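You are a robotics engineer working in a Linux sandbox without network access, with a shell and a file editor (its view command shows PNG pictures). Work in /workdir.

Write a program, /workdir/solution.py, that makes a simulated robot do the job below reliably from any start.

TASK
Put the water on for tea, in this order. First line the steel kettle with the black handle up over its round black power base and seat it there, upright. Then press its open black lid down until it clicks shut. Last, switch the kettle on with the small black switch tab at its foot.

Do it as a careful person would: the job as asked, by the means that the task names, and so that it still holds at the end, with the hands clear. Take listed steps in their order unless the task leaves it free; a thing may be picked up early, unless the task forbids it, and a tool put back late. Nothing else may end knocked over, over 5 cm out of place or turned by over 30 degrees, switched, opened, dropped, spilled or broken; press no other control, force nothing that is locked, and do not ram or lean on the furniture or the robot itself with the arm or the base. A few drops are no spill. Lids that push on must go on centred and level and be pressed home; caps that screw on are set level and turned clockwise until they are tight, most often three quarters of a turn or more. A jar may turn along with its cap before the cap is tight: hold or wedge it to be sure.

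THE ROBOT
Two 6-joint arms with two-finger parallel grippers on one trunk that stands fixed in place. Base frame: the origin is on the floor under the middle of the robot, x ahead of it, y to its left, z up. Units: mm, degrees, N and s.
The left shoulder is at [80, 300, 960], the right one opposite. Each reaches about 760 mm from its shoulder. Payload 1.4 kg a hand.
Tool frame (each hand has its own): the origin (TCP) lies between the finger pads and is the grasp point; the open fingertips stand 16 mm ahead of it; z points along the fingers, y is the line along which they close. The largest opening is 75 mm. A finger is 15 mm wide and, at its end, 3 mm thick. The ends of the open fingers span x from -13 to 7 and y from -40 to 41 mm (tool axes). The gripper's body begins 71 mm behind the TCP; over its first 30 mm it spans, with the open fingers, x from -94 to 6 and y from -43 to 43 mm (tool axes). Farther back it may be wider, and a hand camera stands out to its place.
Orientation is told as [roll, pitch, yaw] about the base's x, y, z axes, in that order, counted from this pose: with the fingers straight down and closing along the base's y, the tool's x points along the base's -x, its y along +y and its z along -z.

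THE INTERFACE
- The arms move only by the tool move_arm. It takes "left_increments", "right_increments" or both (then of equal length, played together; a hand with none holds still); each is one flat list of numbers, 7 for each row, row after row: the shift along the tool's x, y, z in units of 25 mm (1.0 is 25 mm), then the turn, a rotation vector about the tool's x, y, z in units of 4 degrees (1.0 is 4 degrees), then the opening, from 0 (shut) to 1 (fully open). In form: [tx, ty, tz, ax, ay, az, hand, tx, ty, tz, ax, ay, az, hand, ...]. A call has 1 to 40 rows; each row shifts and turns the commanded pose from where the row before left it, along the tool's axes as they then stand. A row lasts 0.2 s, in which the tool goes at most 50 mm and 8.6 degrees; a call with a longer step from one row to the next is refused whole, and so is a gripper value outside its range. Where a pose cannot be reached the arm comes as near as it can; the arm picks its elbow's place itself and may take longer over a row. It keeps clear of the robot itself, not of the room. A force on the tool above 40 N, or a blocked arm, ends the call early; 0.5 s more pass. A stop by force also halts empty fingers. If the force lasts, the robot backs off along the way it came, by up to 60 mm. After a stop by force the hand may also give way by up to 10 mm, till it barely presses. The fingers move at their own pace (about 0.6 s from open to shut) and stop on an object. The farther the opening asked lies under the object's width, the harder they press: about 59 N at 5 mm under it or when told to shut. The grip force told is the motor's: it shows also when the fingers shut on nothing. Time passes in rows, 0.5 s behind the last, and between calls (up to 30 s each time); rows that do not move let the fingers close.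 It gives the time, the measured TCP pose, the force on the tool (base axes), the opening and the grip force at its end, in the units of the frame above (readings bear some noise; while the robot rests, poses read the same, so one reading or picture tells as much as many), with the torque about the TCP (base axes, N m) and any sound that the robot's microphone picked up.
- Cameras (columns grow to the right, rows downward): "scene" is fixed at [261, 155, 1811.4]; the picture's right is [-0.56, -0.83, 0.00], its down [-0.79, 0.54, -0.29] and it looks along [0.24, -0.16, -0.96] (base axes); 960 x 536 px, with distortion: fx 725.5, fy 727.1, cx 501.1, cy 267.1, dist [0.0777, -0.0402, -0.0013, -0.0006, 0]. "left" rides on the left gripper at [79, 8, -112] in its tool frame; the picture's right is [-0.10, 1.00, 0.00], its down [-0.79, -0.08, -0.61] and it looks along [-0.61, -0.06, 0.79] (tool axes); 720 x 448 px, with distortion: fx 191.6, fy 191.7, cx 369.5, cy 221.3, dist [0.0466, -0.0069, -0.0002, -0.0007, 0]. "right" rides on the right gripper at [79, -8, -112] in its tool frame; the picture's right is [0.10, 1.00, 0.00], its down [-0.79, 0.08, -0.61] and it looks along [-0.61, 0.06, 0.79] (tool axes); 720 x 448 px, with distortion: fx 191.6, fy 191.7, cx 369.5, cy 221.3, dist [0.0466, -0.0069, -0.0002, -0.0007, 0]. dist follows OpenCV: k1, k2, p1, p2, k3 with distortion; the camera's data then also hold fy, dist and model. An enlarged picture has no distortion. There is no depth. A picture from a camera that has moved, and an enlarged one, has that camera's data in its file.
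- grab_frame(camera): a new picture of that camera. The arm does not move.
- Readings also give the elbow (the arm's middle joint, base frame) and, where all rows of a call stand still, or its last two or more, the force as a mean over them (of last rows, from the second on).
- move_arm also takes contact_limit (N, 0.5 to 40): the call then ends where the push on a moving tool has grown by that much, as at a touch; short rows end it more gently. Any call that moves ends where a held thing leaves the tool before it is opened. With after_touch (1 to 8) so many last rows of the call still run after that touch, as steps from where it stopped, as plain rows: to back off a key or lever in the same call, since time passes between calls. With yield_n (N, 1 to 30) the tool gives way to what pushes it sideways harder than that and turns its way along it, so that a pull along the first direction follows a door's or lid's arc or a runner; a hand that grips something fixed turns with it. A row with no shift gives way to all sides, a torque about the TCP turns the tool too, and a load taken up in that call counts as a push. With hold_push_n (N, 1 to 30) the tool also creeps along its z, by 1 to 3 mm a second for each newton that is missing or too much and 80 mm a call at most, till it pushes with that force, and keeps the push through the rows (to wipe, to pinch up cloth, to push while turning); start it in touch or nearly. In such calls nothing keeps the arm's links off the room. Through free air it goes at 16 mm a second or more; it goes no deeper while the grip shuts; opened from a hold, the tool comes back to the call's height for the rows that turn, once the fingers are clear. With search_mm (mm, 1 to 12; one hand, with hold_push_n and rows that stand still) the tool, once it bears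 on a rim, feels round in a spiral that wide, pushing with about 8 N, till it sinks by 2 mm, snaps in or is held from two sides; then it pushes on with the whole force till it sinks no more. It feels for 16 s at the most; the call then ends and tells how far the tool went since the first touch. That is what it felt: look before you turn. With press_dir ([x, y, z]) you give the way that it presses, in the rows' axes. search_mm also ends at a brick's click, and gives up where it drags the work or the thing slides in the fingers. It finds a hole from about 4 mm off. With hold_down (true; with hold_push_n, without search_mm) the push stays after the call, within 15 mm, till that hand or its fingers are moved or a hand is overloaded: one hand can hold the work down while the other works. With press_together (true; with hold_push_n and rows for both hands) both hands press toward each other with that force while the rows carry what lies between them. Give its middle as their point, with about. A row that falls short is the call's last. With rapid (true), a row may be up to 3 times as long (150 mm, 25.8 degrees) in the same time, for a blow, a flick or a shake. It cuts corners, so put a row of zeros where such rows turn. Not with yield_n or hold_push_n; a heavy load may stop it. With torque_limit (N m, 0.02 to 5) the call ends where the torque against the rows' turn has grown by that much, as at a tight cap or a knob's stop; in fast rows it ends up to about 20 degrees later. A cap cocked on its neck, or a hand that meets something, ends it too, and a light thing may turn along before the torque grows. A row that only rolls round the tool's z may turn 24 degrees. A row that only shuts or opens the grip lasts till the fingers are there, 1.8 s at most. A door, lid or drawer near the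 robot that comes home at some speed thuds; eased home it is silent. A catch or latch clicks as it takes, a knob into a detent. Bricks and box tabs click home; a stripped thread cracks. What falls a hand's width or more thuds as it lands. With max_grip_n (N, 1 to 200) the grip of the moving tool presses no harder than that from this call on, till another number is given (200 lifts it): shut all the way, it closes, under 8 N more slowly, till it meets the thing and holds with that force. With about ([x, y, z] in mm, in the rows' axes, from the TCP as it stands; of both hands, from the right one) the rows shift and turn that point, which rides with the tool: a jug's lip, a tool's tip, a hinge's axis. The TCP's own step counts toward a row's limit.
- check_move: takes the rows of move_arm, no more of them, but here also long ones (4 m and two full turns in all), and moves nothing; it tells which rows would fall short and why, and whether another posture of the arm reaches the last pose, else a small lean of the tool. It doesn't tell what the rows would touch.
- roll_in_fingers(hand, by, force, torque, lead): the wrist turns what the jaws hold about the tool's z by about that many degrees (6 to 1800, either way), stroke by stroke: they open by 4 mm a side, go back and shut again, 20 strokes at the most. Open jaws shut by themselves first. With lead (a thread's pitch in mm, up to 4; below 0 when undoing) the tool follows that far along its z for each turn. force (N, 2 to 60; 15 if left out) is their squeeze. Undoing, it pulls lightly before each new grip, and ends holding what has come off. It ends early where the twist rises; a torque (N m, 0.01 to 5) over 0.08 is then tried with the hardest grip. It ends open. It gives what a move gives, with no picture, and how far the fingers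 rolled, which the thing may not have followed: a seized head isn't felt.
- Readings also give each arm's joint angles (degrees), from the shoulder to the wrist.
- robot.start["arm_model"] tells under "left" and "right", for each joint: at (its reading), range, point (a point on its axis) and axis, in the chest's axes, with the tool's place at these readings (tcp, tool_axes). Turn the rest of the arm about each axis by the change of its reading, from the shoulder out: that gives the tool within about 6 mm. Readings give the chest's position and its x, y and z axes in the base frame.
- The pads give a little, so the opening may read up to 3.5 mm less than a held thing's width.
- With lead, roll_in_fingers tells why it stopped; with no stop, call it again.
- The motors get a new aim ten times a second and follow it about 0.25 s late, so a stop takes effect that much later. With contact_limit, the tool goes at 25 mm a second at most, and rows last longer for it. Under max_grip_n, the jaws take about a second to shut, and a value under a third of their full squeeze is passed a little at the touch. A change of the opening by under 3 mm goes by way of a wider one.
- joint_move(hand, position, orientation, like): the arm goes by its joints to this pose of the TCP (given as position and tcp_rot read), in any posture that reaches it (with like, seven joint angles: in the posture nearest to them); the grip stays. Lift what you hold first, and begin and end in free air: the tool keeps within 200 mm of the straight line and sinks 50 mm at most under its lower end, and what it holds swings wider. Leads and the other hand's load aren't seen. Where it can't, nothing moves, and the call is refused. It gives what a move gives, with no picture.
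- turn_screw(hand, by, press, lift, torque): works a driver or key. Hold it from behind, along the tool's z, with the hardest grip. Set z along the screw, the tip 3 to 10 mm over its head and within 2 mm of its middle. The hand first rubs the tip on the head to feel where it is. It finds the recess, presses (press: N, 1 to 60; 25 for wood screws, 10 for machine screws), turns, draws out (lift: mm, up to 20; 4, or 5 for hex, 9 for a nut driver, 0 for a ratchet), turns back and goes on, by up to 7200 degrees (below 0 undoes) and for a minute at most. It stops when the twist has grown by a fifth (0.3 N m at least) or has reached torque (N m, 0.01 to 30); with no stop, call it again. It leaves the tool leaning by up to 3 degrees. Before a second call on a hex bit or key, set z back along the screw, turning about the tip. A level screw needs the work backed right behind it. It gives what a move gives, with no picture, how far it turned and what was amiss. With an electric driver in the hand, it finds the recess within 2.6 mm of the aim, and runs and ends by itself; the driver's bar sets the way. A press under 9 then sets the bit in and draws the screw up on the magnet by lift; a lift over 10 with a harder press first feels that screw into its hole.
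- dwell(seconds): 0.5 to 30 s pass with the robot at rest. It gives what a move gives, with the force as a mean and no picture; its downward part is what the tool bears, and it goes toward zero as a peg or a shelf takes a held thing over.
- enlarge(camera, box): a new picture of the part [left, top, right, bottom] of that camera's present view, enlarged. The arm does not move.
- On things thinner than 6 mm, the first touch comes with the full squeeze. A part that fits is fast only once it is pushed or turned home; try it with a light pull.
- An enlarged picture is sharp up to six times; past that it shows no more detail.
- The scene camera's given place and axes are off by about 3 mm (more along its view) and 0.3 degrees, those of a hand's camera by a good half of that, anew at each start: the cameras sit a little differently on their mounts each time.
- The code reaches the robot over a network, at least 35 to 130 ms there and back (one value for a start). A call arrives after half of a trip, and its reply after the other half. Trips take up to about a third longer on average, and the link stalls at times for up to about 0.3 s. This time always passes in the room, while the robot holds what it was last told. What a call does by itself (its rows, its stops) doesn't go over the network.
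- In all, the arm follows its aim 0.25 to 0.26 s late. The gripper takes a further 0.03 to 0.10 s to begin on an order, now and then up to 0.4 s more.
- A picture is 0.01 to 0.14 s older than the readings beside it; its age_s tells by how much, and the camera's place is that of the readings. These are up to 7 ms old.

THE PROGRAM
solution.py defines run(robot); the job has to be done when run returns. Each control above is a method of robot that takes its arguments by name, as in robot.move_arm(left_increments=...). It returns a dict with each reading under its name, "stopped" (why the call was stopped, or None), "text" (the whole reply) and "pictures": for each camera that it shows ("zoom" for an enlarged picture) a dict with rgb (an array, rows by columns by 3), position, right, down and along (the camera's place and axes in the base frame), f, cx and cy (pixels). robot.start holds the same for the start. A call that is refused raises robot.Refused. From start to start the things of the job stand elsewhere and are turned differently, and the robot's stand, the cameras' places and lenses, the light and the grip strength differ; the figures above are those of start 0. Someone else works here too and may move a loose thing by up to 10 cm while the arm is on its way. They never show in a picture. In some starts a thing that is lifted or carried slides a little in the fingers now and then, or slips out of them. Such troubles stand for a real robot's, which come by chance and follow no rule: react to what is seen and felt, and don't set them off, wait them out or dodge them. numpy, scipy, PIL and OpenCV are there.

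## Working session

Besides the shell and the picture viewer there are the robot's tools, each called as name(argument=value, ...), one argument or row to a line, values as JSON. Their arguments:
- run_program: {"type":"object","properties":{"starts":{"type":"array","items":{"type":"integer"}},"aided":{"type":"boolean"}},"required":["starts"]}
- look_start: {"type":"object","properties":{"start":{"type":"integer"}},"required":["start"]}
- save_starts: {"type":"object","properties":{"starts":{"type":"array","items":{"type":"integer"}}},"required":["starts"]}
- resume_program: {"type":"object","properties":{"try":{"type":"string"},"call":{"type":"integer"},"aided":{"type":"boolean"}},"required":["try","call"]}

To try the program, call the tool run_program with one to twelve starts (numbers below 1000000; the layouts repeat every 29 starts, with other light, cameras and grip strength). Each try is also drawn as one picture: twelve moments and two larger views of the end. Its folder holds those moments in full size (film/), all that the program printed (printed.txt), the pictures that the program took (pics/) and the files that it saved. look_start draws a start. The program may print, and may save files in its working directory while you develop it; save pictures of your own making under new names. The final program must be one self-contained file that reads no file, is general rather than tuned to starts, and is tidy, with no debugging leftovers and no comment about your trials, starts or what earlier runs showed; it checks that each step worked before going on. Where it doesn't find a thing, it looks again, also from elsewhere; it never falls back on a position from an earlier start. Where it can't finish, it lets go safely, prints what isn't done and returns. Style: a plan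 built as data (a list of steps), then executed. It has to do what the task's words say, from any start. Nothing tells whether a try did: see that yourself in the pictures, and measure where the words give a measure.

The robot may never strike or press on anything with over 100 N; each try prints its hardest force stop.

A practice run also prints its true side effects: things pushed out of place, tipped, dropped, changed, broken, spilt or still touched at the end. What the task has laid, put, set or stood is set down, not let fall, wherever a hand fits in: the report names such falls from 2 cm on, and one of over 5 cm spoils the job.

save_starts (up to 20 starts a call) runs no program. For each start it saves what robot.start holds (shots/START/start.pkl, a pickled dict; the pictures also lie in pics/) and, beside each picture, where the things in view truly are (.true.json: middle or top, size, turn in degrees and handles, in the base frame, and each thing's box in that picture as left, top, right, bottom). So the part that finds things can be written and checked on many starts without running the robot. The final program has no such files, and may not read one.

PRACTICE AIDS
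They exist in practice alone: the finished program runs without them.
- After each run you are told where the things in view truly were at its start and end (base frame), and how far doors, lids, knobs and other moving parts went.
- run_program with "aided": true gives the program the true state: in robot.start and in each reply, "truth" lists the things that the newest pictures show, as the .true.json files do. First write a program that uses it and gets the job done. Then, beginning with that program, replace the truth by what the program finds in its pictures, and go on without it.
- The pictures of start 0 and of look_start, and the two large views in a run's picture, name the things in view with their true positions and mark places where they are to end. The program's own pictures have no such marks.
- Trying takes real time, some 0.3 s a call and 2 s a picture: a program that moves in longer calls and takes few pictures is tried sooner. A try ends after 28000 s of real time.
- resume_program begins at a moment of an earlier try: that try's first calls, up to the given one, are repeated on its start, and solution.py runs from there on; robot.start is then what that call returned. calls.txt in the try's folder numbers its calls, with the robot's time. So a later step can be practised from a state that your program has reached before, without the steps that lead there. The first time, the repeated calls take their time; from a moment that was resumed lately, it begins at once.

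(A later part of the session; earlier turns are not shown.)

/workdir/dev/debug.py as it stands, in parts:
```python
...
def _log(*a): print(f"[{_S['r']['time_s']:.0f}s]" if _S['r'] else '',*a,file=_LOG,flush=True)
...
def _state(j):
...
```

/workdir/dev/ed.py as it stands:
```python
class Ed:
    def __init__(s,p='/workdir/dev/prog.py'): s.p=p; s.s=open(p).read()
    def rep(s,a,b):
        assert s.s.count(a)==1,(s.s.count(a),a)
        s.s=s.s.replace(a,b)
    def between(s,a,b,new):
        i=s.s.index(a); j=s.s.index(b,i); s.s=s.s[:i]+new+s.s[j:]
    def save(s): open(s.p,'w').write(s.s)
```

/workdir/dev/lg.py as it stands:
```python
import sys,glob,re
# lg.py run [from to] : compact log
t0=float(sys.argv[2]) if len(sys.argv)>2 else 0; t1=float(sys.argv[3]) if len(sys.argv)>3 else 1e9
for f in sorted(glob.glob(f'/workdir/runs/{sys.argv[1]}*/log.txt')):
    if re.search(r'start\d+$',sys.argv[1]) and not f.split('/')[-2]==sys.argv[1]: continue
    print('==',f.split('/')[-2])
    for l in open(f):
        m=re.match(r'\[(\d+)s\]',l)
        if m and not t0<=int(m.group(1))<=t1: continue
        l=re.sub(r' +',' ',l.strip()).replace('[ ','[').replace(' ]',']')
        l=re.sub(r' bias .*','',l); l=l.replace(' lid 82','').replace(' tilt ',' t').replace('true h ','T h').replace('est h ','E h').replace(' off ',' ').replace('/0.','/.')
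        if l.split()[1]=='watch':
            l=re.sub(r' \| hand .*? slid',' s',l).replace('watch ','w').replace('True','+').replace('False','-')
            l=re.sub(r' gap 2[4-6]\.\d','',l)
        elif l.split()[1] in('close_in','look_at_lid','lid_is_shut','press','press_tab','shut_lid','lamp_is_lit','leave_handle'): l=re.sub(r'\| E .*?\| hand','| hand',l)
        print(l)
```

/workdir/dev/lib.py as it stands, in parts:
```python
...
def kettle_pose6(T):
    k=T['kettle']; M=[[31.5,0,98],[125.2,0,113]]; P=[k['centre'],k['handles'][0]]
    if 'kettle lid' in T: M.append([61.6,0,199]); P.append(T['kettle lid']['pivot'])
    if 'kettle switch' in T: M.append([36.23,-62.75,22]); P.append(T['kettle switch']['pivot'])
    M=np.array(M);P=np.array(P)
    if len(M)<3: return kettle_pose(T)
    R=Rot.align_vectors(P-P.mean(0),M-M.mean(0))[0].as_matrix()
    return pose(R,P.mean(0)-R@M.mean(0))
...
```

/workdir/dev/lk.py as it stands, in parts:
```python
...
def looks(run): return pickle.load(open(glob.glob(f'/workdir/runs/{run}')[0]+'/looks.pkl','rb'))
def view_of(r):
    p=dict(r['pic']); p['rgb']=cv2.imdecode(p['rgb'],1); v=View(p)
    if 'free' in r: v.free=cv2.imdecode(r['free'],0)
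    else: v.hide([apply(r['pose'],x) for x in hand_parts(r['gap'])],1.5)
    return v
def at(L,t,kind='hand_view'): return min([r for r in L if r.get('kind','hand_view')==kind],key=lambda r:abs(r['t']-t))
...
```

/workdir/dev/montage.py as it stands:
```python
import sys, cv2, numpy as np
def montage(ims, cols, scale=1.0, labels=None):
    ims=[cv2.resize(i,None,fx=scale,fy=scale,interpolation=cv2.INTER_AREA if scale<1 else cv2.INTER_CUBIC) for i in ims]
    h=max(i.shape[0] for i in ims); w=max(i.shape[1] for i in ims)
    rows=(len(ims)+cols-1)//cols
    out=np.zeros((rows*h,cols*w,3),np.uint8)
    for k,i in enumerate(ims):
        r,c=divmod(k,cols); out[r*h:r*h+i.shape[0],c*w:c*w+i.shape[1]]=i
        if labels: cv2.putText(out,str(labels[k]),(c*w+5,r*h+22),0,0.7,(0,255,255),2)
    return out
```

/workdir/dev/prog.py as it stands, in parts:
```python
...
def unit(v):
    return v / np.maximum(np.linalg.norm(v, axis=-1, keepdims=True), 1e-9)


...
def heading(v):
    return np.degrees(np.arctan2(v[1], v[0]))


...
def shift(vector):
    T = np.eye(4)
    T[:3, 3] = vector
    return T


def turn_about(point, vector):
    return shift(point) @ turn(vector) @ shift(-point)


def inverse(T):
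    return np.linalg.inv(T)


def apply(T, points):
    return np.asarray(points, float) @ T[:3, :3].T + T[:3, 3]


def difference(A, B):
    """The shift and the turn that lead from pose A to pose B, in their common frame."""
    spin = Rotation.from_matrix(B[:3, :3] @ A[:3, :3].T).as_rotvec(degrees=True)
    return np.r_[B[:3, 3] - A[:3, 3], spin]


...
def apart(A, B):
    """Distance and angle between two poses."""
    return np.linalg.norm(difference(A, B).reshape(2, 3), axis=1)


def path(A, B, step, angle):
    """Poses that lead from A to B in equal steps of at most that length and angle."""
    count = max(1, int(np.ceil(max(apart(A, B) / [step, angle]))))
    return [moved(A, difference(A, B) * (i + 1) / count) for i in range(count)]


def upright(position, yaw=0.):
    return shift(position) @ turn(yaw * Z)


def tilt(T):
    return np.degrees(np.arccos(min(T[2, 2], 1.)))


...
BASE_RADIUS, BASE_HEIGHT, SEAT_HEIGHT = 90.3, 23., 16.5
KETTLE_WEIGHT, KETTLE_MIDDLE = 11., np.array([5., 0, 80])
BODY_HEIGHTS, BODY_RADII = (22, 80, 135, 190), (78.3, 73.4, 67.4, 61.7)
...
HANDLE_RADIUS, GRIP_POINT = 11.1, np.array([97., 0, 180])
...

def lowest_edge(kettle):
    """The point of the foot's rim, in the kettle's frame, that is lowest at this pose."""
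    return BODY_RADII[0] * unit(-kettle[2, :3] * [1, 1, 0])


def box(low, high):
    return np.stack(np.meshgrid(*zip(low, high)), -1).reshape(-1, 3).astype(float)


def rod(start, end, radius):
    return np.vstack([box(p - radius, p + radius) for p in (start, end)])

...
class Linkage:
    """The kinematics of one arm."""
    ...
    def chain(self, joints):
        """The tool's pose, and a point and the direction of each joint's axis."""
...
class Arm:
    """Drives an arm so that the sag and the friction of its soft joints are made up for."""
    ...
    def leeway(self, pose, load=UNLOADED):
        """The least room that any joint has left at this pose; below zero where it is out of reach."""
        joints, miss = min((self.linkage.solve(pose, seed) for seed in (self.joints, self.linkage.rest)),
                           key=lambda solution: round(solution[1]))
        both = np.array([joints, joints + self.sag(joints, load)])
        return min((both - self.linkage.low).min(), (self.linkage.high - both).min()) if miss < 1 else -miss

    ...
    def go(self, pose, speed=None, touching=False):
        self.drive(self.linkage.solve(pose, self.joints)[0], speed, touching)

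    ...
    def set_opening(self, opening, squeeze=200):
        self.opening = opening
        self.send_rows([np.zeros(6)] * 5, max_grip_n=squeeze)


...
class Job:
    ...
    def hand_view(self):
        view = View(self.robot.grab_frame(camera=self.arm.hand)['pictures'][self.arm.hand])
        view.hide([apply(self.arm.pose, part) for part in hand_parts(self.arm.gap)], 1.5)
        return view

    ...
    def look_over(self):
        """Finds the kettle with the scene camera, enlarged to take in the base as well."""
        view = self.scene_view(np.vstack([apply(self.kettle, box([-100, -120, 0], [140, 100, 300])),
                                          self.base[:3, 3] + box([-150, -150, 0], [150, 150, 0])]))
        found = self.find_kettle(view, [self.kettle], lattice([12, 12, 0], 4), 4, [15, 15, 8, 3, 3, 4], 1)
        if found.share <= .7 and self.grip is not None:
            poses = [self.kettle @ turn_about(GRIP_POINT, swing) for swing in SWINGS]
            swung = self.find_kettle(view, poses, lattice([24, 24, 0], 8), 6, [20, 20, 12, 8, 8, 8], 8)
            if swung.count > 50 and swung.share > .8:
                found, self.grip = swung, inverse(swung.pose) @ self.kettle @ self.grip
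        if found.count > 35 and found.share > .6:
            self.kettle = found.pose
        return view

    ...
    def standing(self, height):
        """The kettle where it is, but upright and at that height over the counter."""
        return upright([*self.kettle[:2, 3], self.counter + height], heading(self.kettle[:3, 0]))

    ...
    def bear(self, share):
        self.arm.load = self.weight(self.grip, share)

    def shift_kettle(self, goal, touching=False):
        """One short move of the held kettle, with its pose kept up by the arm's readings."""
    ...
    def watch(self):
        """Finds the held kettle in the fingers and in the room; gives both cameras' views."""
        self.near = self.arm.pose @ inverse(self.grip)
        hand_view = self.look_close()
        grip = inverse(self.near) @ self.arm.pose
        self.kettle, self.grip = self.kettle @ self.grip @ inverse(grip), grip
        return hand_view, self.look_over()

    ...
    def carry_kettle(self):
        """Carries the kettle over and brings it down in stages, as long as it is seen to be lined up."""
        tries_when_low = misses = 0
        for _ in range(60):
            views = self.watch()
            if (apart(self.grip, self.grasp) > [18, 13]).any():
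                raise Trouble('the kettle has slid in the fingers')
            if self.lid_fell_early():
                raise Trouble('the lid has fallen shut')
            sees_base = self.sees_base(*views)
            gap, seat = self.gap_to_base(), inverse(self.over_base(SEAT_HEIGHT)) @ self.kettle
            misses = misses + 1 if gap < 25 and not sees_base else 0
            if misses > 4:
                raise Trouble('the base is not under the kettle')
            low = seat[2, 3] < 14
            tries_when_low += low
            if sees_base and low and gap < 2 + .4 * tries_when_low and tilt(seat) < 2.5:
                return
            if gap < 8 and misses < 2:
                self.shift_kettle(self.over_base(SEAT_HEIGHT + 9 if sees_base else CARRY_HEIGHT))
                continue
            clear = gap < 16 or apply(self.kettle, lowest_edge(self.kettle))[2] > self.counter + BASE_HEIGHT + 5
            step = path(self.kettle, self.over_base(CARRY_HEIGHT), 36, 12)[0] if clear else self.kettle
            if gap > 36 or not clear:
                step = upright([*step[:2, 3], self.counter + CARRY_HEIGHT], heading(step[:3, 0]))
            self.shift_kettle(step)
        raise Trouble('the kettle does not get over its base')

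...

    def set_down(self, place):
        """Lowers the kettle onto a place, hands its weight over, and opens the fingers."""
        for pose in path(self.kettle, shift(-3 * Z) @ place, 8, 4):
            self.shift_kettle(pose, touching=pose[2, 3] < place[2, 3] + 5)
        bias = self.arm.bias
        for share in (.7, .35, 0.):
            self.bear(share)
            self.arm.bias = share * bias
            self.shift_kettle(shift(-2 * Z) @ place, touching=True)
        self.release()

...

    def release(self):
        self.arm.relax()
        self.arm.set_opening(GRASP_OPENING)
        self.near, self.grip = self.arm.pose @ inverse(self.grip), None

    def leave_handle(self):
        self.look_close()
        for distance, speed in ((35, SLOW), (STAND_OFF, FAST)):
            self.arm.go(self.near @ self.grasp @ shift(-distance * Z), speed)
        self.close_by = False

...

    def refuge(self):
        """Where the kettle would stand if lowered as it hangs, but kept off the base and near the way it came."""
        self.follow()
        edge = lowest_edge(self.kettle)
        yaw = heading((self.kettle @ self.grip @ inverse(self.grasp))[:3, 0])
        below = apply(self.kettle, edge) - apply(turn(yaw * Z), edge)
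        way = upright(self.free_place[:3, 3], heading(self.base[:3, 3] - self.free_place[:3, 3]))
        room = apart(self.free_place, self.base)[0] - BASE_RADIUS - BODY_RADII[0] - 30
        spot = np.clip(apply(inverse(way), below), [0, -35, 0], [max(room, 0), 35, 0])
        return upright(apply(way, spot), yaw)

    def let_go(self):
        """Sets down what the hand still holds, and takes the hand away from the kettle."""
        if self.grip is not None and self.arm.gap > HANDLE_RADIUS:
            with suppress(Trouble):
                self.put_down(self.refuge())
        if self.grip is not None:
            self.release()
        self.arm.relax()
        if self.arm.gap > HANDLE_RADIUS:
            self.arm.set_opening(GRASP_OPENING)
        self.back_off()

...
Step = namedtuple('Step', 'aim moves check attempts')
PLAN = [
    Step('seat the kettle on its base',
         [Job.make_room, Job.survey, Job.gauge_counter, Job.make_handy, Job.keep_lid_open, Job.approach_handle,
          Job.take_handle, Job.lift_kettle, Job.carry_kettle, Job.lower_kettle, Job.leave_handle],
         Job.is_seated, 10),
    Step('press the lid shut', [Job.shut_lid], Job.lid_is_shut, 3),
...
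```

```bash
cd /workdir; python3 dev/lg.py 049_start68 0 235 | grep -v close_in | cut -c1-190 | head -40
```

```text
== 049_start68
[113s] carry_kettle TROUBLE the kettle has slid in the fingers K50/.56 K82/.89 K50/.52 K104/.99 LID=0 | T h57 t33.7 [-73.7 -60.8] lid -0 | E h48 t33.0/.0 [-70.3 -60.2] | hand [101.4 -2.3 164
[113s] wK48/.96 K105/1.00 | T h57 t33.7 [-73.7 -60.8] lid -0 | E h49 t33.0/.0 [-70.2 -60.2] s [-2.5 40.9 1.8] gap 35.0 F 5.8
[113s] wK48/.96 K104/.97 | T h57 t33.7 [-73.7 -60.8] lid -0 | E h49 t33.0/.0 [-70.2 -60.3] s [-2.5 40.9 1.8] gap 35.0 F 5.8
[117s] wK61/.98 K108/.98 | T h64 t35.5 [-82.9 -57.6] lid -0 | E h56 t34.8/.0 [-79.1 -57.8] s [-1.6 41.7 0.2] gap 29.8 F 59.9
[118s] wK58/.98 K105/.98 | T h93 t35.0 [-78.2 -60.2] lid -0 | E h85 t34.2/.0 [-74.9 -58.9] s [-2. 41.5 -0.1] gap 29.9 F 59.5
[120s] wK55/.95 K105/.98 | T h96 t37.3 [-94.5 -81.1] lid -0 | E h88 t36.5/.0 [-90.7 -80.5] s [-2.1 41.5 -0.2] gap 29.8 F 60.2
[122s] wK56/.95 K36/.44 K112/.98 | T h88 t41.9 [-119.6 -102.1] lid -0 | E h78 t42.2/.0 [-116.6 -104.1] s [-2.4 44.9 -10.7] gap 29.8 F 59.4
[124s] wK36/.57 K47/.84 K109/.96 | T h86 t41.6 [-108.5 -127.4] lid -0 | E h77 t41.4/.0 [-105.7 -127.9] s [-3.8 43.8 -19.4] F 59.6
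[148s] set_down | T h-0 t0.2 [-157.7 -163.2] lid -0 | E h32 t5.6/.0 [-117.5 -134.1] | hand [97. 0. 180.]
[148s] leave_handle TROUBLE the hand does not see the kettle where it was K28/.30 K28/.30 K41/.43 | T h-0 t0.2 [-157.7 -163.2] lid -0 | hand [97. 0. 180.]
[148s] put_down TROUBLE the hand does not see the kettle where it was | T h-0 t0.2 [-157.7 -163.2] lid -0 | E h32 t5.6/.0 [-117.5 -134.1] | hand [97. 0. 180.]
[155s] let_go | T h-0 t0.2 [-157.7 -163.2] lid -0 | E h32 t5.6/.0 [-117.5 -134.1] | hand [166.1 -63.3 197.4]
[155s] survey K27/.40 K93/.92 b78/.87 | T h-0 t0.2 [-157.7 -163.2] lid -0 | E h5 t0.5/.0 [-157.4 -165.3] | hand [166.1 -63.3 197.4]
[155s] is_seated False | T h-0 t0.2 [-157.7 -163.2] lid -0 | E h5 t0.5/.0 [-157.4 -165.3] | hand [101.6 -121.1 228.9]
[166s] survey K93/.92 b76/.84 | T h-0 t0.2 [-157.7 -163.2] lid -0 | E h5 t0.5/.0 [-157.5 -165.5] | hand [101.6 -121.1 228.9]
[196s] lift_lid K136/.95 K54/.81 | T h-0 t0.2 [-157.7 -163.2] | E h5 t0.5/.0 [-157.5 -165.5] | hand [155.2 -57.2 267.]
[196s] survey K97/.87 b74/.82 | T h-0 t0.2 [-157.7 -163.2] | E h8 t0.2/.0 [-157.1 -165.8] | hand [155.2 -57.2 267.]
[203s] survey K100/.88 b76/.84 | T h-0 t0.2 [-157.7 -163.2] | E h10 t0.3/.0 [-157.1 -165.9] | hand [151.9 -111.4 403.9]
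[204s] approach | T h-0 t0.2 [-157.7 -163.2] | E h10 t0.3/.0 [-157.1 -165.9] | hand [165.8 -72.6 195.8] grasp [0] q [61. 30. 112. -26. 155. 102.]
[218s] take_handle K97/.94 | T h-0 t0.0 [-158.4 -163.4] | E h10 t0.3/.0 [-157.1 -165.9] | hand [94.5 -1.2 178.1] slid [-0.8 0.8 -0.5] gap 25.1 F 60.1
[220s] lift_kettle | T h7 t1.5 [-163.2 -160.5] | E h24 t1.1/.0 [-158.5 -160.9] | hand [93. -1.8 191.5] slid [-0.8 0.8 -0.5] gap 25.1 F 59.9
[220s] w+ K96/.93 K83/.89 b55/.61 | T h11 t1.0 [-162.1 -161.8] | E h12 t1.2/.0 [-163.1 -164.] s [-1.2 1.4 -0.5] F 59.9
[222s] w+ K98/.93 K79/.92 b61/.68 | T h34 t0.3 [-161.8 -160.9] | E h34 t0.4/.0 [-162.2 -163.1] s [-1. 1.3 -0.5] F 59.6
[224s] w+ K97/.93 K89/.89 b56/.62 | T h34 t0.4 [-137.9 -130.9] | E h34 t0.7/.0 [-139.3 -133.7] s [-0.9 1.4 -0.6] F 60.6
[225s] w+ K98/.93 K96/.99 b43/.58 | T h36 t0.6 [-115.6 -107.9] | E h37 t0.6/.0 [-117.7 -111.6] s [-1. 1.4 -0.6] F 60.1
[227s] w+ K96/.92 K99/1.00 b42/.65 | T h37 t0.2 [-93.5 -85.9] | E h37 t0.3/.0 [-93. -86.2] s [-0.9 1.5 -0.6] F 60.0
[228s] w+ K96/.91 K103/.96 b41/.69 | T h40 t0.5 [-71. -64.6] | E h38 t0.6/.0 [-70.3 -65.2] s [-1. 1.4 -0.6] F 59.3
[229s] w+ K97/.92 K105/.96 b42/.75 | T h46 t1.1 [-46. -45.5] | E h44 t0.9/.0 [-45.5 -45.3] s [-0.9 1.5 -0.6] F 59.9
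[231s] w+ K98/.97 K102/.94 B21/.91 | T h43 t1.0 [-21.3 -23.7] | E h41 t0.7/.5 [-20.9 -26.7] s [-0.9 1.5 -0.6] F 60.2
[232s] w+ K98/.98 K86/.91 B38/.90 | T h42 t0.7 [0.6 3.7] | E h42 t0.6/.4 [0.8 1.2] s [-0.9 1.4 -0.7] F 60.2
[234s] w+ K97/.98 K87/.91 B39/.91 | T h20 t0.9 [-2.8 2.4] | E h20 t1.1/.5 [-2.1 3.] s [-1. 1.4 -0.5] F 60.2
[235s] w+ K99/.98 K86/.90 B39/.91 | T h21 t1.0 [-3. 1.2] | E h21 t1.0/.3 [-2.6 1.2] s [-1. 1.4 -0.4] F 60.1
[235s] carry_kettle | T h21 t1.0 [-3. 1.2] | E h21 t1.0/.3 [-2.6 1.2] | hand [94. -1.1 178.4] slid [-1. 1.4 -0.4] gap 25.1 F 60.1
```

```bash
cd /workdir; awk '$2>121 && $2<156' runs/049_start68/joints.txt | python3 -c "
import sys,numpy as np,pickle
sys.path.insert(0,'dev')
from prog import *
K=Linkage(pickle.load(open('shots/10/start.pkl','rb')),'left')
np.set_printoptions(precision=1,suppress=True,linewidth=220)
for l in sys.stdin:
    p=l.split(); v=np.array(p[3:],float).reshape(5,6); T=K.chain(v[2])[0]
    print(p[:3],'lag',v[1]-v[2]-v[3],'bias',v[4],'tcp',T[:3,3],'dip %.0f'%np.degrees(np.arcsin(-T[2,2])),'head %.0f'%heading(T[:3,2]), 'q',v[2].round())
"; ls runs/049_start68/film runs/049_start68/pics | head -40
```

```text
['j', '121.5', '-11.0'] lag [ 0.  -1.3  0.6  1.5 -0.   0.9] bias [-0.1 -0.2 -0.1  1.  -0.1  0.3] tcp [ 649.1   74.4 1071.5] dip 7 head -10 q [ 20.  29.  93. -25.  99.  81.]
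['j', '124.0', '-11.0'] lag [ 0.1  1.2 -0.7  1.3  0.4  0. ] bias [-0.1 -0.3 -0.1  1.1 -0.2  0.4] tcp [ 654.3   51.7 1066.2] dip 9 head -11 q [ 22.  32.  89. -23. 101.  84.]
['j', '125.9', '-11.0'] lag [-0.   0.9  0.6 -0.3 -0.1  0.2] bias [-0.1 -0.1 -0.1  0.9  0.   0.1] tcp [ 654.2   52.2 1036.8] dip 9 head -11 q [ 22.  34.  92. -27. 101.  84.]
['j', '126.7', '-7.7'] lag [ 0.1 -1.4  0.7 -0.5  0.   2. ] bias [-0.1 -0.1 -0.1  0.9  0.   0.1] tcp [ 648.3   50.  1025.3] dip 10 head -11 q [ 22.  34.  94. -27. 101.  83.]
['j', '127.5', '-7.7'] lag [ 0.3 -1.5  0.7 -0.3 -0.5  3.1] bias [-0.  -0.3 -0.   0.4 -0.1  1.2] tcp [ 643.9   49.8 1025.2] dip 10 head -10 q [ 23.  34.  96. -29. 102.  83.]
['j', '128.3', '-7.7'] lag [ 0.6 -1.5  0.9 -0.3 -1.2  3.8] bias [ 0.  -0.4 -0.   0.3 -0.4  2. ] tcp [ 639.5   49.  1025.1] dip 9 head -10 q [ 23.  33.  97. -30. 103.  83.]
['j', '129.1', '-7.7'] lag [ 0.8 -1.4  0.6  0.8 -1.6  4.5] bias [ 0.2 -0.5  0.1  0.2 -0.9  2.8] tcp [ 633.    46.4 1025.1] dip 8 head -10 q [ 24.  32.  99. -33. 103.  84.]
['j', '129.8', '-7.7'] lag [ 0.8 -1.1  0.8  1.4 -1.9  4.8] bias [ 0.4 -0.5  0.1  0.7 -1.3  3.5] tcp [ 626.4   41.4 1025.2] dip 8 head -10 q [ 24.  31. 101. -33. 104.  84.]
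['j', '130.6', '-7.7'] lag [ 0.8 -0.7  1.2  1.7 -2.5  4.9] bias [ 0.5 -0.4  0.1  1.3 -1.7  4.1] tcp [ 621.4   37.5 1024.5] dip 8 head -10 q [ 25.  31. 102. -34. 105.  85.]
['j', '131.4', '-7.7'] lag [ 1.1 -0.5  1.3  3.1 -2.8  5. ] bias [ 0.6 -0.1  0.3  1.7 -2.2  4.3] tcp [ 616.2   36.  1023.9] dip 7 head -10 q [ 25.  31. 103. -36. 105.  85.]
['j', '132.2', '-7.7'] lag [ 1.1  0.1  1.7  4.6 -2.8  5.1] bias [ 0.8  0.2  0.5  2.6 -2.5  4.5] tcp [ 609.7   31.1 1022.8] dip 7 head -11 q [ 26.  30. 105. -37. 105.  86.]
['j', '133.0', '-7.7'] lag [ 1.3  0.7  2.3  7.  -3.5  5.5] bias [ 0.9  0.6  0.8  3.8 -2.8  4.7] tcp [ 606.7   29.4 1020.9] dip 6 head -10 q [ 27.  30. 106. -39. 106.  86.]
['j', '133.8', '-7.7'] lag [ 1.1  0.7  2.2  7.7 -3.5  5.8] bias [ 1.   0.6  1.2  5.6 -3.2  4.9] tcp [ 595.6   23.3 1021.1] dip 7 head -11 q [ 28.  29. 108. -39. 106.  86.]
['j', '134.6', '-7.7'] lag [ 1.3  2.7  2.5  9.2 -3.3  6. ] bias [ 1.   1.1  1.4  6.  -3.2  5.2] tcp [ 592.1   22.3 1018.7] dip 6 head -11 q [ 28.  29. 109. -42. 107.  86.]
['j', '135.4', '-7.7'] lag [ 1.5  2.7  2.9 10.5 -4.   6.5] bias [ 1.1  1.4  1.6  6.  -3.4  5.5] tcp [ 588.5   21.  1017.8] dip 5 head -11 q [ 29.  29. 110. -44. 108.  86.]
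['j', '136.2', '-7.7'] lag [ 1.7  2.3  2.9 11.7 -4.2  6.9] bias [ 1.2  1.6  1.9  6.  -3.8  5.9] tcp [ 581.6   17.1 1016.6] dip 5 head -11 q [ 30.  29. 112. -46. 108.  86.]
['j', '136.9', '-7.7'] lag [ 1.5  2.8  3.  12.6 -4.1  7.2] bias [ 1.4  2.2  2.1  6.  -4.   6. ] tcp [ 574.6   11.4 1013.6] dip 4 head -11 q [ 31.  29. 113. -48. 109.  86.]
['j', '137.7', '-7.7'] lag [ 1.5  2.3  3.1 12.5 -3.9  6.9] bias [ 1.4  2.2  2.2  6.  -4.2  6. ] tcp [ 567.6    7.3 1011.7] dip 4 head -12 q [ 31.  28. 115. -49. 109.  87.]
['j', '138.5', '-7.7'] lag [ 1.5  3.3  3.2 13.3 -3.2  7.2] bias [ 1.4  2.7  2.3  6.  -4.1  6. ] tcp [ 561.8    3.5 1008.7] dip 4 head -12 q [ 32.  29. 116. -50. 110.  87.]
['j', '139.3', '-7.7'] lag [ 1.2  2.8  3.5 12.9 -3.3  6.7] bias [ 1.4  2.7  2.4  6.  -3.8  6. ] tcp [ 554.9   -1.5 1006.9] dip 4 head -12 q [ 33.  28. 117. -51. 111.  87.]
['j', '140.1', '-7.7'] lag [ 1.2  3.8  3.3 14.  -2.6  6.5] bias [ 1.2  3.1  2.7  6.  -3.6  6. ] tcp [ 548.1   -4.1 1003.7] dip 3 head -13 q [ 34.  28. 118. -53. 111.  88.]
['j', '140.9', '-7.7'] lag [ 0.9  3.6  3.3 14.2 -2.5  6.7] bias [ 1.1  3.1  2.7  6.  -3.2  6. ] tcp [ 542.    -7.2 1001.3] dip 3 head -13 q [ 35.  28. 119. -54. 112.  88.]
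['j', '141.7', '-7.7'] lag [ 0.9  3.7  3.3 14.5 -2.6  6.4] bias [ 1.1  3.1  2.7  6.  -3.2  6. ] tcp [535.9 -10.3 998.4] dip 3 head -13 q [ 35.  28. 120. -55. 113.  88.]
['j', '142.4', '-7.7'] lag [ 0.6  3.6  3.2 14.3 -2.2  6.3] bias [ 1.1  3.1  2.7  6.  -3.2  6. ] tcp [527.7 -16.2 993.7] dip 3 head -14 q [ 37.  28. 122. -56. 113.  89.]
['j', '143.2', '-7.7'] lag [ 0.1  2.2  1.6 12.1 -1.5  4.6] bias [ 0.8  2.2  1.9  4.2 -2.3  4.2] tcp [529.3 -15.1 995.9] dip 3 head -13 q [ 36.  28. 121. -56. 113.  89.]
['j', '144.0', '-3.8'] lag [-0.1  1.6  1.3  9.4 -0.7  3.2] bias [ 0.4  1.1  0.9  2.1 -1.1  2.1] tcp [530.1 -14.  993.5] dip 4 head -13 q [ 36.  28. 121. -55. 113.  88.]
['j', '144.8', '-0.0'] lag [-0.4  0.3  0.7  5.8  1.   2.5] bias [ 0.  0.  0.  0. -0.  0.] tcp [530.3 -15.4 991.6] dip 4 head -14 q [ 36.  28. 121. -54. 112.  87.]
['l', '146.0', '0.0'] lag [-0.2  0.1 -0.   0.3  0.4  2.3] bias [0. 0. 0. 0. 0. 0.] tcp [528.6 -17.9 991.8] dip 4 head -14 q [ 36.  28. 121. -55. 112.  84.]
['l', '152.2', '0.0'] lag [-0.2 -0.   0.1 -0.2  0.2 -0. ] bias [0. 0. 0. 0. 0. 0.] tcp [517.4 -32.4 985.7] dip 5 head -18 q [ 38.  28. 121. -53. 110.  87.]
['l', '155.1', '0.0'] lag [ 0.1 -0.6  0.6 -0.7  0.1  0.3] bias [0. 0. 0. 0. 0. 0.] tcp [427.4  -4.4 995.1] dip 6 head -18 q [ 44.  12. 142. -58. 116.  87.]
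runs/049_start68/film:
00_112s.png
01_124s.png
02_138s.png
03_154s.png
04_166s.png
05_175s.png
06_185s.png
07_196s.png
08_214s.png
09_238s.png
10_264s.png
11_285s.png

runs/049_start68/pics:
160_left.json
160_left.png
161_zoom.json
161_zoom.png
162_left.json
162_left.png
163_zoom.json
163_zoom.png
164_left.json
164_left.png
165_zoom.json
165_zoom.png
167_left.json
167_left.png
168_zoom.json
168_zoom.png
171_left.json
171_left.png
172_zoom.json
172_zoom.png
174_left.json
174_left.png
175_zoom.json
175_zoom.png
177_left.json
```

```bash
cd /workdir; cat > dev/t32.py <<'E'
import sys,time; sys.path.insert(0,'/workdir/dev')
from lk import *
L=looks('049_start68')
ims=[]
for t in (124,148,218):
    r=at(L,t); v=view_of(r); K=lib.kettle_pose6(r['T'])
    print(r['t'],'tcp read',r['pose'][:3,3],'true grip point',apply(K,GRIP_POINT),'yaw',heading(K[:3,0]),'gap',r['gap'])
    ims.append(cv2.resize((255*(v.rgb[...,::-1]/255)**.6).astype(np.uint8),(640,398)))
f=cv2.imread('runs/049_start68/film/02_138s.png'); print(f.shape); ims.append(cv2.resize(f[150:536,300:920],(640,398)))
cv2.imwrite('view/mp.png',np.vstack([np.hstack(ims[:2]),np.hstack(ims[2:4])]))
E
python3 dev/t32.py
```

```text
124.0 tcp read [ 654.3   51.8 1065.8] true grip point [ 672.8   65.3 1047.8] yaw -123.47129725365485 gap 26.6
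147.7 tcp read [518.6 -29.9 985.7] true grip point [526.2 -76.2 940.1] yaw -129.84969622138092 gap 56.0
217.7 tcp read [529.3 -73.5 946.1] true grip point [526.8 -77.8 940. ] yaw -128.91062723177268 gap 25.1
(400, 640, 3)
```

View /workdir/view/mp.png

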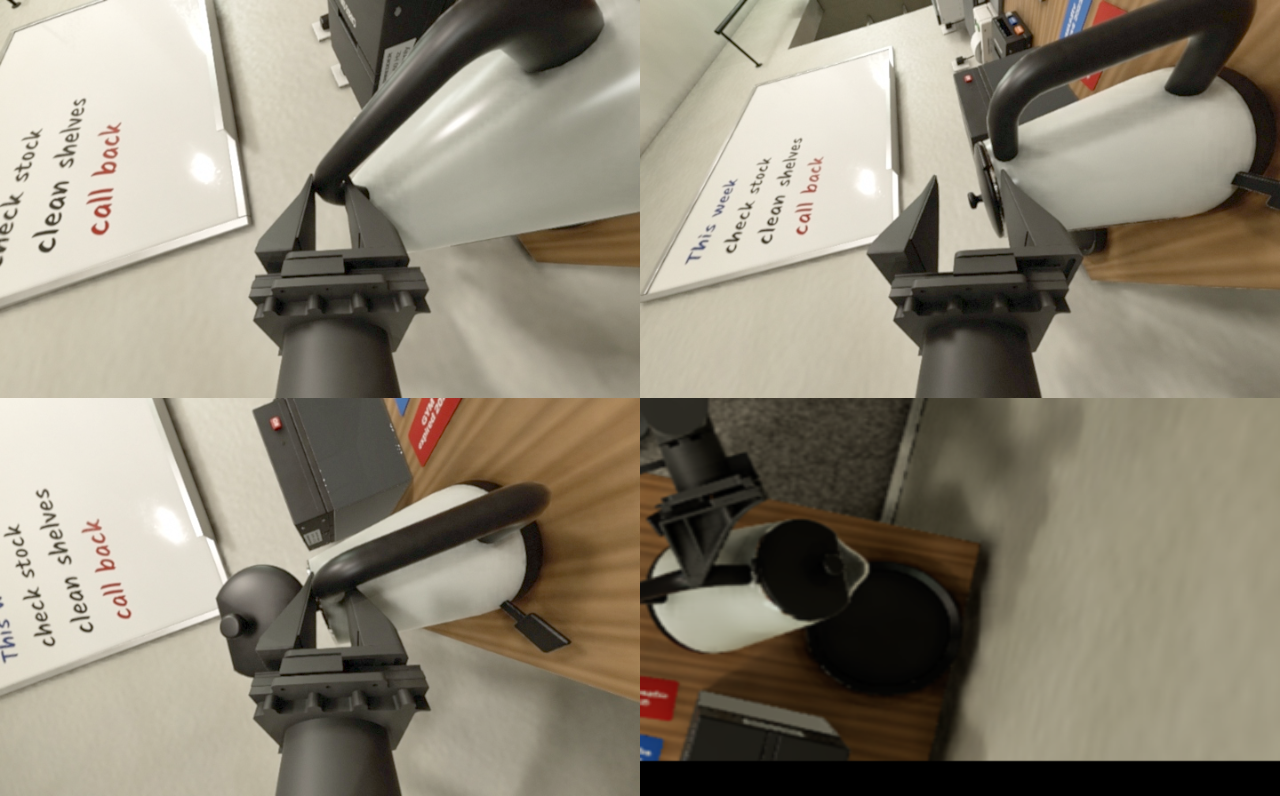

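```bash
cd /workdir; python3 - <<'E'
import sys; sys.path.insert(0,'dev')
from ed import Ed
e=Ed()
e.between("def lowest_edge(","def box(",'''def righted(kettle):
    """The kettle tipped upright about the lowest point of its foot."""
    lowest = apply(kettle, BODY_RADII[0] * unit(-kettle[2, :3] * [1, 1, 0]))
    return turn_about(lowest, tilt(kettle) * unit(np.cross(kettle[:3, 2], Z))) @ kettle


''')
e.rep("apply(self.kettle, lowest_edge(self.kettle))[2] > self.counter + BASE_HEIGHT + 5","righted(self.kettle)[2, 3] > self.counter + BASE_HEIGHT + 5")
e.between("    def set_down(self","    def release(",'''    def hand_over(self, pose):
        """Lets what is under the kettle take its weight, bit by bit."""
        (force, point), bias = self.arm.load, self.arm.bias
        for share in (.7, .35, 0.):
            self.arm.load, self.arm.bias = (share * force, point), share * bias
            self.shift_kettle(shift(-2 * Z) @ pose, touching=True)

    def set_down(self, place):
        for pose in path(self.kettle, shift(-3 * Z) @ place, 8, 4):
            self.shift_kettle(pose, touching=pose[2, 3] < place[2, 3] + 5)
        self.hand_over(place)
        self.release()

    def stand_up(self):
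        """Lands a tilted kettle on its edge and tips it upright, in a grip light enough for it to pivot."""
        landed = shift((self.counter - righted(self.kettle)[2, 3]) * Z) @ self.kettle
        self.shift_kettle(landed, touching=True)
        self.hand_over(landed)
        self.arm.set_opening(0., squeeze=12)
        self.arm.load = (-.45 * KETTLE_WEIGHT * Z, np.zeros(3))
        self.look_over()
        place = shift((self.counter - righted(self.kettle)[2, 3]) * Z) @ righted(self.kettle)
        hand, start = self.kettle @ self.grip, self.arm.pose
        foot = shift(apply(inverse(place), place[:3, 3] + BODY_RADII[0] * unit(self.kettle[:3, 2] * [1, 1, 0])))
        for pose in path(self.kettle @ foot, place @ foot, 8, 4):
            travel = shift((pose @ inverse(foot) @ self.grip)[:3, 3] - hand[:3, 3])
            self.arm.go(travel @ start, touching=True)
        self.kettle, self.grip = place, inverse(place) @ travel @ hand
        self.hand_over(place)
        self.release()

    def follow(self):
        """Keeps track of the held kettle, from above alone if the hand's camera has lost it."""
        try:
            self.watch()
        except Trouble:
            self.look_over()
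        self.bear(1.)

    def put_down(self, place):
        """Takes the kettle to a place on the counter and leaves it standing there.

        One that has swung far in the fingers goes as it hangs. If it does not get to the place,
        it comes down where it is.
        """
        firm = True
        for _ in range(20):
            self.follow()
            firm &= apart(self.grip, self.grasp)[1] < 13 and self.arm.leeway(place @ self.grip, self.arm.load) > 0
            now = self.kettle if firm else righted(self.kettle)
            goal = place if firm else shift(place[:3, 3] - now[:3, 3]) @ now
            if np.linalg.norm(goal[:2, 3] - now[:2, 3]) < (10 if firm else 20) and apart(now, goal)[1] < 5:
                break
            height = 14 + BASE_HEIGHT * (np.linalg.norm(now[:2, 3] - self.base[:2, 3]) < 2 * BASE_RADIUS)
            lacking = self.counter + height - righted(self.kettle)[2, 3]
            step = shift(lacking * Z) @ now if lacking > 10 else path(now, shift(height * Z) @ goal, 36, 12)[0]
            self.shift_kettle(step @ inverse(now) @ self.kettle)
        if firm:
            self.set_down(self.standing(place[2, 3] - self.counter))
        else:
            self.stand_up()
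        self.leave_handle()

''')
e.between("    def refuge(self","    def let_go(","""    def refuge(self):
        \"\"\"Where the kettle would stand if lowered as it hangs, but kept off the base and near the way it came.\"\"\"
        self.follow()
        below = righted(self.kettle)
        way = upright(self.free_place[:3, 3], heading(self.base[:3, 3] - self.free_place[:3, 3]))
        room = apart(self.free_place, self.base)[0] - BASE_RADIUS - BODY_RADII[0] - 30
        spot = np.clip(apply(inverse(way), below[:3, 3]), [0, -35, 0], [max(room, 0), 35, 0])
        return upright(apply(way, spot), heading(below[:3, 0]))

""")
e.save()
E
grep -n lowest_edge dev/prog.py
cat >> dev/exp4.py <<'E'
_go4=Arm.go
def _g4(a,*x,**k):
    _go4(a,*x,**k)
    f=sys._getframe(1)
    if f.f_code.co_name=='shift_kettle' and 'stand_up' in (f.f_back.f_code.co_name,f.f_back.f_back.f_code.co_name) or f.f_code.co_name=='stand_up':
        j=f.f_locals['self']; j.hand_view(); _log('  up',f.f_code.co_name,'miss',difference(x[0],a.pose),_state(j))
Arm.go=_g4
PLAN[:]=[Step('t',[_restore],lambda j:True,1)]
E
cat dev/prog.py dev/debug.py dev/exp4.py > solution.py
```

```text
(no output)
```

resume_program(
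  try="046_start68",
  call=139,
  aided=true,
)

```text
start 68: the program ran to its end; ended at 158 s after 64 calls; force stops 0; side effects: none; picture: runs/050_start68/film.png
truly, at the start (base frame, mm): kettle middle [541.0, -17.0, 858.0], turned 178.0 degrees; kettle base top [747.0, 161.0, 777.0], turned 68.0 degrees; kettle lid middle [519.0, -16.0, 1016.0], turned to 81.8 degrees (shut 0.0, open 82.0); kettle switch middle [520.0, 81.0, 782.0], turned to 0.0 degrees (shut 0.0, open 14.0); gym card middle [682.0, -132.0, 761.0], turned -130.0 degrees; library card middle [735.0, -185.0, 761.0], turned -135.0 degrees; kettle base middle [747.0, 161.0, 771.0], turned 158.0 degrees
truly, at the end (base frame, mm): kettle middle [585.0, -11.0, 858.0], turned -144.0 degrees; kettle base top [746.0, 161.0, 777.0], turned 68.0 degrees; kettle lid middle [608.0, 6.0, 959.0], turned to -0.0 degrees (shut 0.0, open 82.0); kettle switch middle [509.0, 53.0, 782.0], turned to 0.0 degrees (shut 0.0, open 14.0); gym card middle [682.0, -132.0, 761.0], turned -130.0 degrees; card shredder middle [834.0, -85.0, 860.0], turned -45.0 degrees
truly, parts that move: kettle lid turns from 0 (shut) to 82 (open) degrees: 81.8 at the start, -0 to 81.8 on the way, -0 at the end; kettle switch turns from 0 (shut) to 14 (open) degrees: 0 at the start, 0 to 0 on the way, 0 at the end; card shredder power button slides from 0 (shut) to 2 (open) mm: -0 at the start, -0 to -0 on the way, -0 at the end; drive dock erase button slides from 0 (shut) to 2 (open) mm: -0 at the start, -0 to -0 on the way, -0 at the end
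While trying to t: the kettle has slid in the fingers.
The kettle is on its base, shut and switched on.
```

```bash
cd /workdir; python3 dev/lg.py 050_start68 0 235 | sed -E 's/\| hand [^s]*slid/s/' | cut -c1-210 | head -60
```

```text
== 050_start68
[113s] carry_kettle TROUBLE the kettle has slid in the fingers K55/.55 K90/.86 K87/.92 LID=0 | T h47 t24.5 [-37.8 -58.4] lid -0 | E h38 t22.9/.0 [-33.5 -56.8] s [-2.4 18. 4.8] gap 35.1 F 5.6
[113s] wK24/.34 K63/.98 K57/.59 K109/.99 | T h47 t24.4 [-37.7 -57.7] lid -0 | E h39 t23.8/.0 [-34.3 -57.3] s [-2.6 18.9 4.5] gap 35.1 F 5.6
[113s] wK24/.35 K62/.95 K57/.59 K107/.97 | T h46 t24.2 [-37.7 -57.] lid -0 | E h39 t23.8/.0 [-34.3 -57.2] s [-2.6 18.9 4.6] gap 35.1 F 5.6
[119s] wK25/.31 K64/.97 K57/.60 K107/.99 | T h66 t24.5 [-39.9 -55.7] lid -0 | E h59 t23.8/.0 [-36.4 -55.5] s [-2.3 19.4 3.9] gap 27.8 F 59.9
[122s] wK34/.41 K64/.97 K56/.58 K106/.97 | T h79 t23.9 [-35.4 -56.1] lid -0 | E h73 t23.4/.0 [-32.3 -55.9] s [-2.1 19.3 3.9] gap 27.8 F 60.0
[125s] wK41/.50 K65/.97 K55/.64 K106/.96 | T h80 t23.6 [-55.6 -76.9] lid -0 | E h74 t23.1/.0 [-52.3 -76.6] s [-2.1 19.2 4.] gap 27.8 F 60.1
[129s] wK22/.29 K55/.86 K66/.72 | T h74 t23.1 [-81.2 -99.] lid -0 | E h69 t28.2/.0 [-87.8 -109.3] s [-8.3 30.1 -1.8] gap 27.8 F 59.7
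[131s] wK55/.86 K106/.97 | T h76 t23.6 [-96.5 -119.2] lid -0 | E h68 t23.3/.0 [-93.7 -120.3] s [-8.4 29.9 -1.8] gap 27.8 F 59.8
[133s] wK57/.89 K103/.97 | T h73 t24.2 [-111.9 -132.6] lid -0 | E h66 t23.7/.0 [-108.8 -133.2] s [-8.4 29.8 -1.8] gap 27.8 F 59.8
[134s] wK56/.88 K97/.92 | T h76 t23.5 [-124.3 -148.7] lid -0 | E h70 t23.2/.0 [-121.8 -149.7] s [-8.4 29.9 -1.9] gap 27.8 F 59.5
[136s] up shift_kettle miss [-0.3 -0.3 1.2 -0.1 -0.2 0.1] | T h40 t23.6 [-124.4 -149.2] lid -0 | E h70 t23.2/.0 [-121.8 -149.7] s [-8.4 29.9 -1.9] gap 27.8 F 60.5
[137s] up shift_kettle miss [-1.2 -0.5 -8.4 1. 1.4 -0.4] | T h29 t23.9 [-130.5 -147.3] lid -0 | E h32 t23.2/.0 [-121.6 -150.4] s [-8.4 29.9 -1.9] gap 27.8 F 59.7
[138s] up shift_kettle miss [-2.1 -1.4 -10.1 1.3 1.6 -0.5] | T h29 t23.9 [-130.5 -147.3] lid -0 | E h20 t23.5/.0 [-127.7 -146.9] s [-8.4 29.9 -1.9] gap 27.8 F 60.0
[139s] up shift_kettle miss [-2.9 -2.2 -12.5 1.7 1.9 -0.6] | T h29 t23.4 [-130.2 -147.4] lid -0 | E h18 t23.4/.0 [-129.4 -147.] s [-8.4 29.9 -1.9] gap 27.8 F 60.1
[142s] up stand_up miss [1.1 1.9 3.8 0. -0.4 0.1] K92/.88 | T h26 t20.8 [-130.3 -148.9] lid -0 | E h23 t22.6/.0 [-127.5 -147.8] s [-8.4 29.9 -1.9] gap 28.0 F 11.4
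[142s] up stand_up miss [1.2 -0.2 2.7 0.1 -0.7 -0.2] | T h21 t16.4 [-131.9 -150.2] lid -0 | E h23 t22.6/.0 [-127.5 -147.8] s [-8.4 29.9 -1.9] gap 27.8 F 11.2
[143s] up stand_up miss [3.7 3.9 5.9 0.3 -1.2 0.4] | T h18 t13.9 [-132.2 -150.5] lid -0 | E h23 t22.6/.0 [-127.5 -147.8] s [-8.4 29.9 -1.9] gap 28.0 F 14.5
[144s] up stand_up miss [5.3 5.6 7.9 0.4 -1.7 1.] | T h14 t10.9 [-132.2 -151.6] lid -0 | E h23 t22.6/.0 [-127.5 -147.8] s [-8.4 29.9 -1.9] gap 28.7 F 18.5
[145s] up stand_up miss [4.7 3.2 7.4 0.8 -1.6 0.8] | T h9 t6.7 [-133.1 -153.1] lid -0 | E h23 t22.6/.0 [-127.5 -147.8] s [-8.4 29.9 -1.9] gap 29.6 F 15.7
[147s] up stand_up miss [1.1 0.5 3.4 -0. -1. 0.2] | T h-0 t0.1 [-135.8 -153.] lid -0 | E h23 t22.6/.0 [-127.5 -147.8] s [-8.4 29.9 -1.9] gap 27.0 F 12.4
[148s] up shift_kettle miss [0. 0.4 1.2 -0. -0.1 0.1] | T h-0 t0.2 [-135.8 -153.6] lid -0 | E h0 t0.0/.0 [-131.7 -152.1] s [-3.8 7.8 -2.4] gap 27.0 F 12.7
[148s] up shift_kettle miss [0.2 0.7 0.6 0.1 0.1 0.1] | T h-0 t0.2 [-135.8 -153.6] lid -0 | E h-1 t0.1/.0 [-131.5 -151.6] s [-3.8 7.8 -2.4] gap 27.0 F 12.4
[149s] up shift_kettle miss [-0.6 0.2 -0.6 0.2 0.1 -0.] | T h-0 t0.2 [-135.8 -153.6] lid -0 | E h-1 t0.1/.0 [-131.9 -150.8] s [-3.8 7.8 -2.4] gap 27.0 F 12.6
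[155s] leave_handle K73/.97 | T h-0 t0.2 [-135.8 -153.6] lid -0 | hand [164.4 -64.3 196.9]
[155s] put_down | T h-0 t0.2 [-135.8 -153.6] lid -0 | E h-3 t0.3/.0 [-132.7 -151.2] | hand [164.4 -64.3 196.9]
[157s] let_go | T h-0 t0.2 [-135.8 -153.6] lid -0 | E h-3 t0.3/.0 [-132.7 -151.2] | hand [163.9 -65.1 195.5]
[157s] survey K89/.99 b65/.72 | T h-0 t0.2 [-135.8 -153.6] lid -0 | E h6 t0.7/.0 [-134.7 -155.6] | hand [163.9 -65.1 195.5]
[158s] real 130 cpu 18
```

```bash
cd /workdir; python3 - <<'E'
import sys; sys.path.insert(0,'dev')
from ed import Ed
e=Ed()
e.between("def righted(","def box(",'''def lowest_edge(kettle):
    """The point of the foot's rim, in the kettle's frame, that is lowest at this pose."""
    return BODY_RADII[0] * unit(-kettle[2, :3] * [1, 1, 0])


def righted(kettle):
    """The kettle tipped upright about its lowest edge."""
    return turn_about(apply(kettle, lowest_edge(kettle)), tilt(kettle) * unit(np.cross(kettle[:3, 2], Z))) @ kettle


''')
e.between("        place = shift((self.counter - righted(self.kettle)[2, 3]) * Z) @ righted(self.kettle)","            self.arm.go(travel @ start","""        place, edge = righted(self.kettle), shift(lowest_edge(self.kettle))
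        hand, start = self.kettle @ self.grip, self.arm.pose
        for pose in path(self.kettle @ edge, place @ edge, 8, 4):
            travel = shift((pose @ inverse(edge) @ self.grip)[:3, 3] - hand[:3, 3])
""")
e.rep("""            if swung.count > 50 and swung.share > .8:
                found, self.grip = swung, inverse(swung.pose) @ self.kettle @ self.grip
""","""            found = swung if swung.count > 50 and swung.share > .8 else found
""")
e.rep("""        except Trouble:
            self.look_over()
        self.bear(1.)
""","""        except Trouble:
            hand = self.kettle @ self.grip
            self.look_over()
            self.grip = inverse(self.kettle) @ hand
        self.bear(1.)
""")
e.rep("found.share <= .7 and self.grip is not None","found.share < .75 and self.grip is not None")
e.save()
E
grep -n " 23[89]\.[0-9] s\| 240\.[0-9] s" runs/048_start68/calls.txt; awk '$2>237 && $2<241' runs/048_start68/joints.txt | cut -c1-40; grep -n " 4[01]\.[0-9] s" runs/035_start41/calls.txt;  awk '$2>39 && $2<42' runs/035_start41/joints.txt | cut -c1-40; ls runs/034_start30 runs/035_start41
sed -i "s/^SRC,T0,LAYOUT=.*/SRC,T0,LAYOUT='048_start68',239.7,10/" dev/exp4.py; cat dev/prog.py dev/debug.py dev/exp4.py > solution.py
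```

```text
282:282 238.2 s joint_move
283:283 238.2 s grab_frame
284:284 238.7 s enlarge
285:285 239.7 s joint_move
286:286 239.8 s grab_frame
287:287 240.5 s enlarge
288:288 240.9 s grab_frame
j 238.2 -11.0 24.211 25.568 120.332 -47.
j 239.7 -11.0 22.335 26.687 117.789 -46.
26:26 40.4 s joint_move
27:27 41.2 s joint_move
28:28 41.3 s grab_frame
j 39.5 -4.4 41.985 21.215 139.466 -58.82
j 40.4 -8.8 41.994 21.044 139.411 -59.18
j 41.2 -11.0 41.806 21.03 139.408 -59.61
runs/034_start30:
calls.txt
film
film.png
pics
printed.txt
solution.py

runs/035_start41:
calls.txt
film
film.png
joints.txt
log.txt
looks.pkl
pics
printed.txt
solution.py
```

resume_program(
  try="048_start68",
  call=285,
  aided=true,
)

```text
start 68: the program ran to its end; ended at 269 s after 8 calls; force stops 0; side effects: none; picture: runs/051_start68/film.png
truly, at the start (base frame, mm): kettle middle [541.0, -17.0, 858.0], turned 178.0 degrees; kettle base top [747.0, 161.0, 777.0], turned 68.0 degrees; kettle lid middle [519.0, -16.0, 1016.0], turned to 81.8 degrees (shut 0.0, open 82.0); kettle switch middle [520.0, 81.0, 782.0], turned to 0.0 degrees (shut 0.0, open 14.0); gym card middle [682.0, -132.0, 761.0], turned -130.0 degrees; library card middle [735.0, -185.0, 761.0], turned -135.0 degrees; kettle base middle [747.0, 161.0, 771.0], turned 158.0 degrees
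truly, at the end (base frame, mm): kettle middle [567.0, -75.0, 858.0], turned 172.0 degrees; kettle base top [746.0, 161.0, 777.0], turned 68.0 degrees; kettle lid middle [595.0, -79.0, 959.0], turned to -0.0 degrees (shut 0.0, open 82.0); kettle switch middle [557.0, 24.0, 782.0], turned to 0.0 degrees (shut 0.0, open 14.0)
truly, parts that move: kettle lid turns from 0 (shut) to 82 (open) degrees: 81.8 at the start, -0 to 81.8 on the way, -0 at the end; kettle switch turns from 0 (shut) to 14 (open) degrees: 0 at the start, 0 to 0 on the way, 0 at the end; card shredder power button slides from 0 (shut) to 2 (open) mm: -0 at the start, -0 to -0 on the way, -0 at the end; drive dock erase button slides from 0 (shut) to 2 (open) mm: -0 at the start, -0 to -0 on the way, -0 at the end
While trying to t: the hand does not see the kettle where it was.
The kettle is on its base, shut and switched on.
```

```bash
cd /workdir; python3 dev/lg.py 051_start68 0 400 | sed -E 's/\| hand [^s]*slid/s/' | cut -c1-210 | head -60
```

```text
== 051_start68
[240s] wTROUBLE the hand does not see the kettle where it was K12/.10 K15/.13 K13/.12 | T h0 t0.2 [-147.4 -240.6] lid -0 | E h69 t4.8/.0 [-65. -98.] s [-1.6 2.3 -0.9] gap 0.3 F 46.1
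[240s] carry_kettle TROUBLE the hand does not see the kettle where it was | T h0 t0.2 [-147.4 -240.6] lid -0 | E h69 t4.8/.0 [-65. -98.] s [-1.6 2.3 -0.9] gap 0.3 F 46.1
[249s] let_go | T h0 t0.2 [-147.4 -240.6] lid -0 | E h69 t4.8/.0 [-65. -98.] | hand [161.5 -66.2 194.7]
[249s] survey K29/.32 K106/1.00 LID=0 b76/.84 | T h0 t0.2 [-147.4 -240.6] lid -0 | E h3 t0.2/.0 [-147.6 -242.8] | hand [161.5 -66.2 194.7]
[269s] real 51 cpu 23
```

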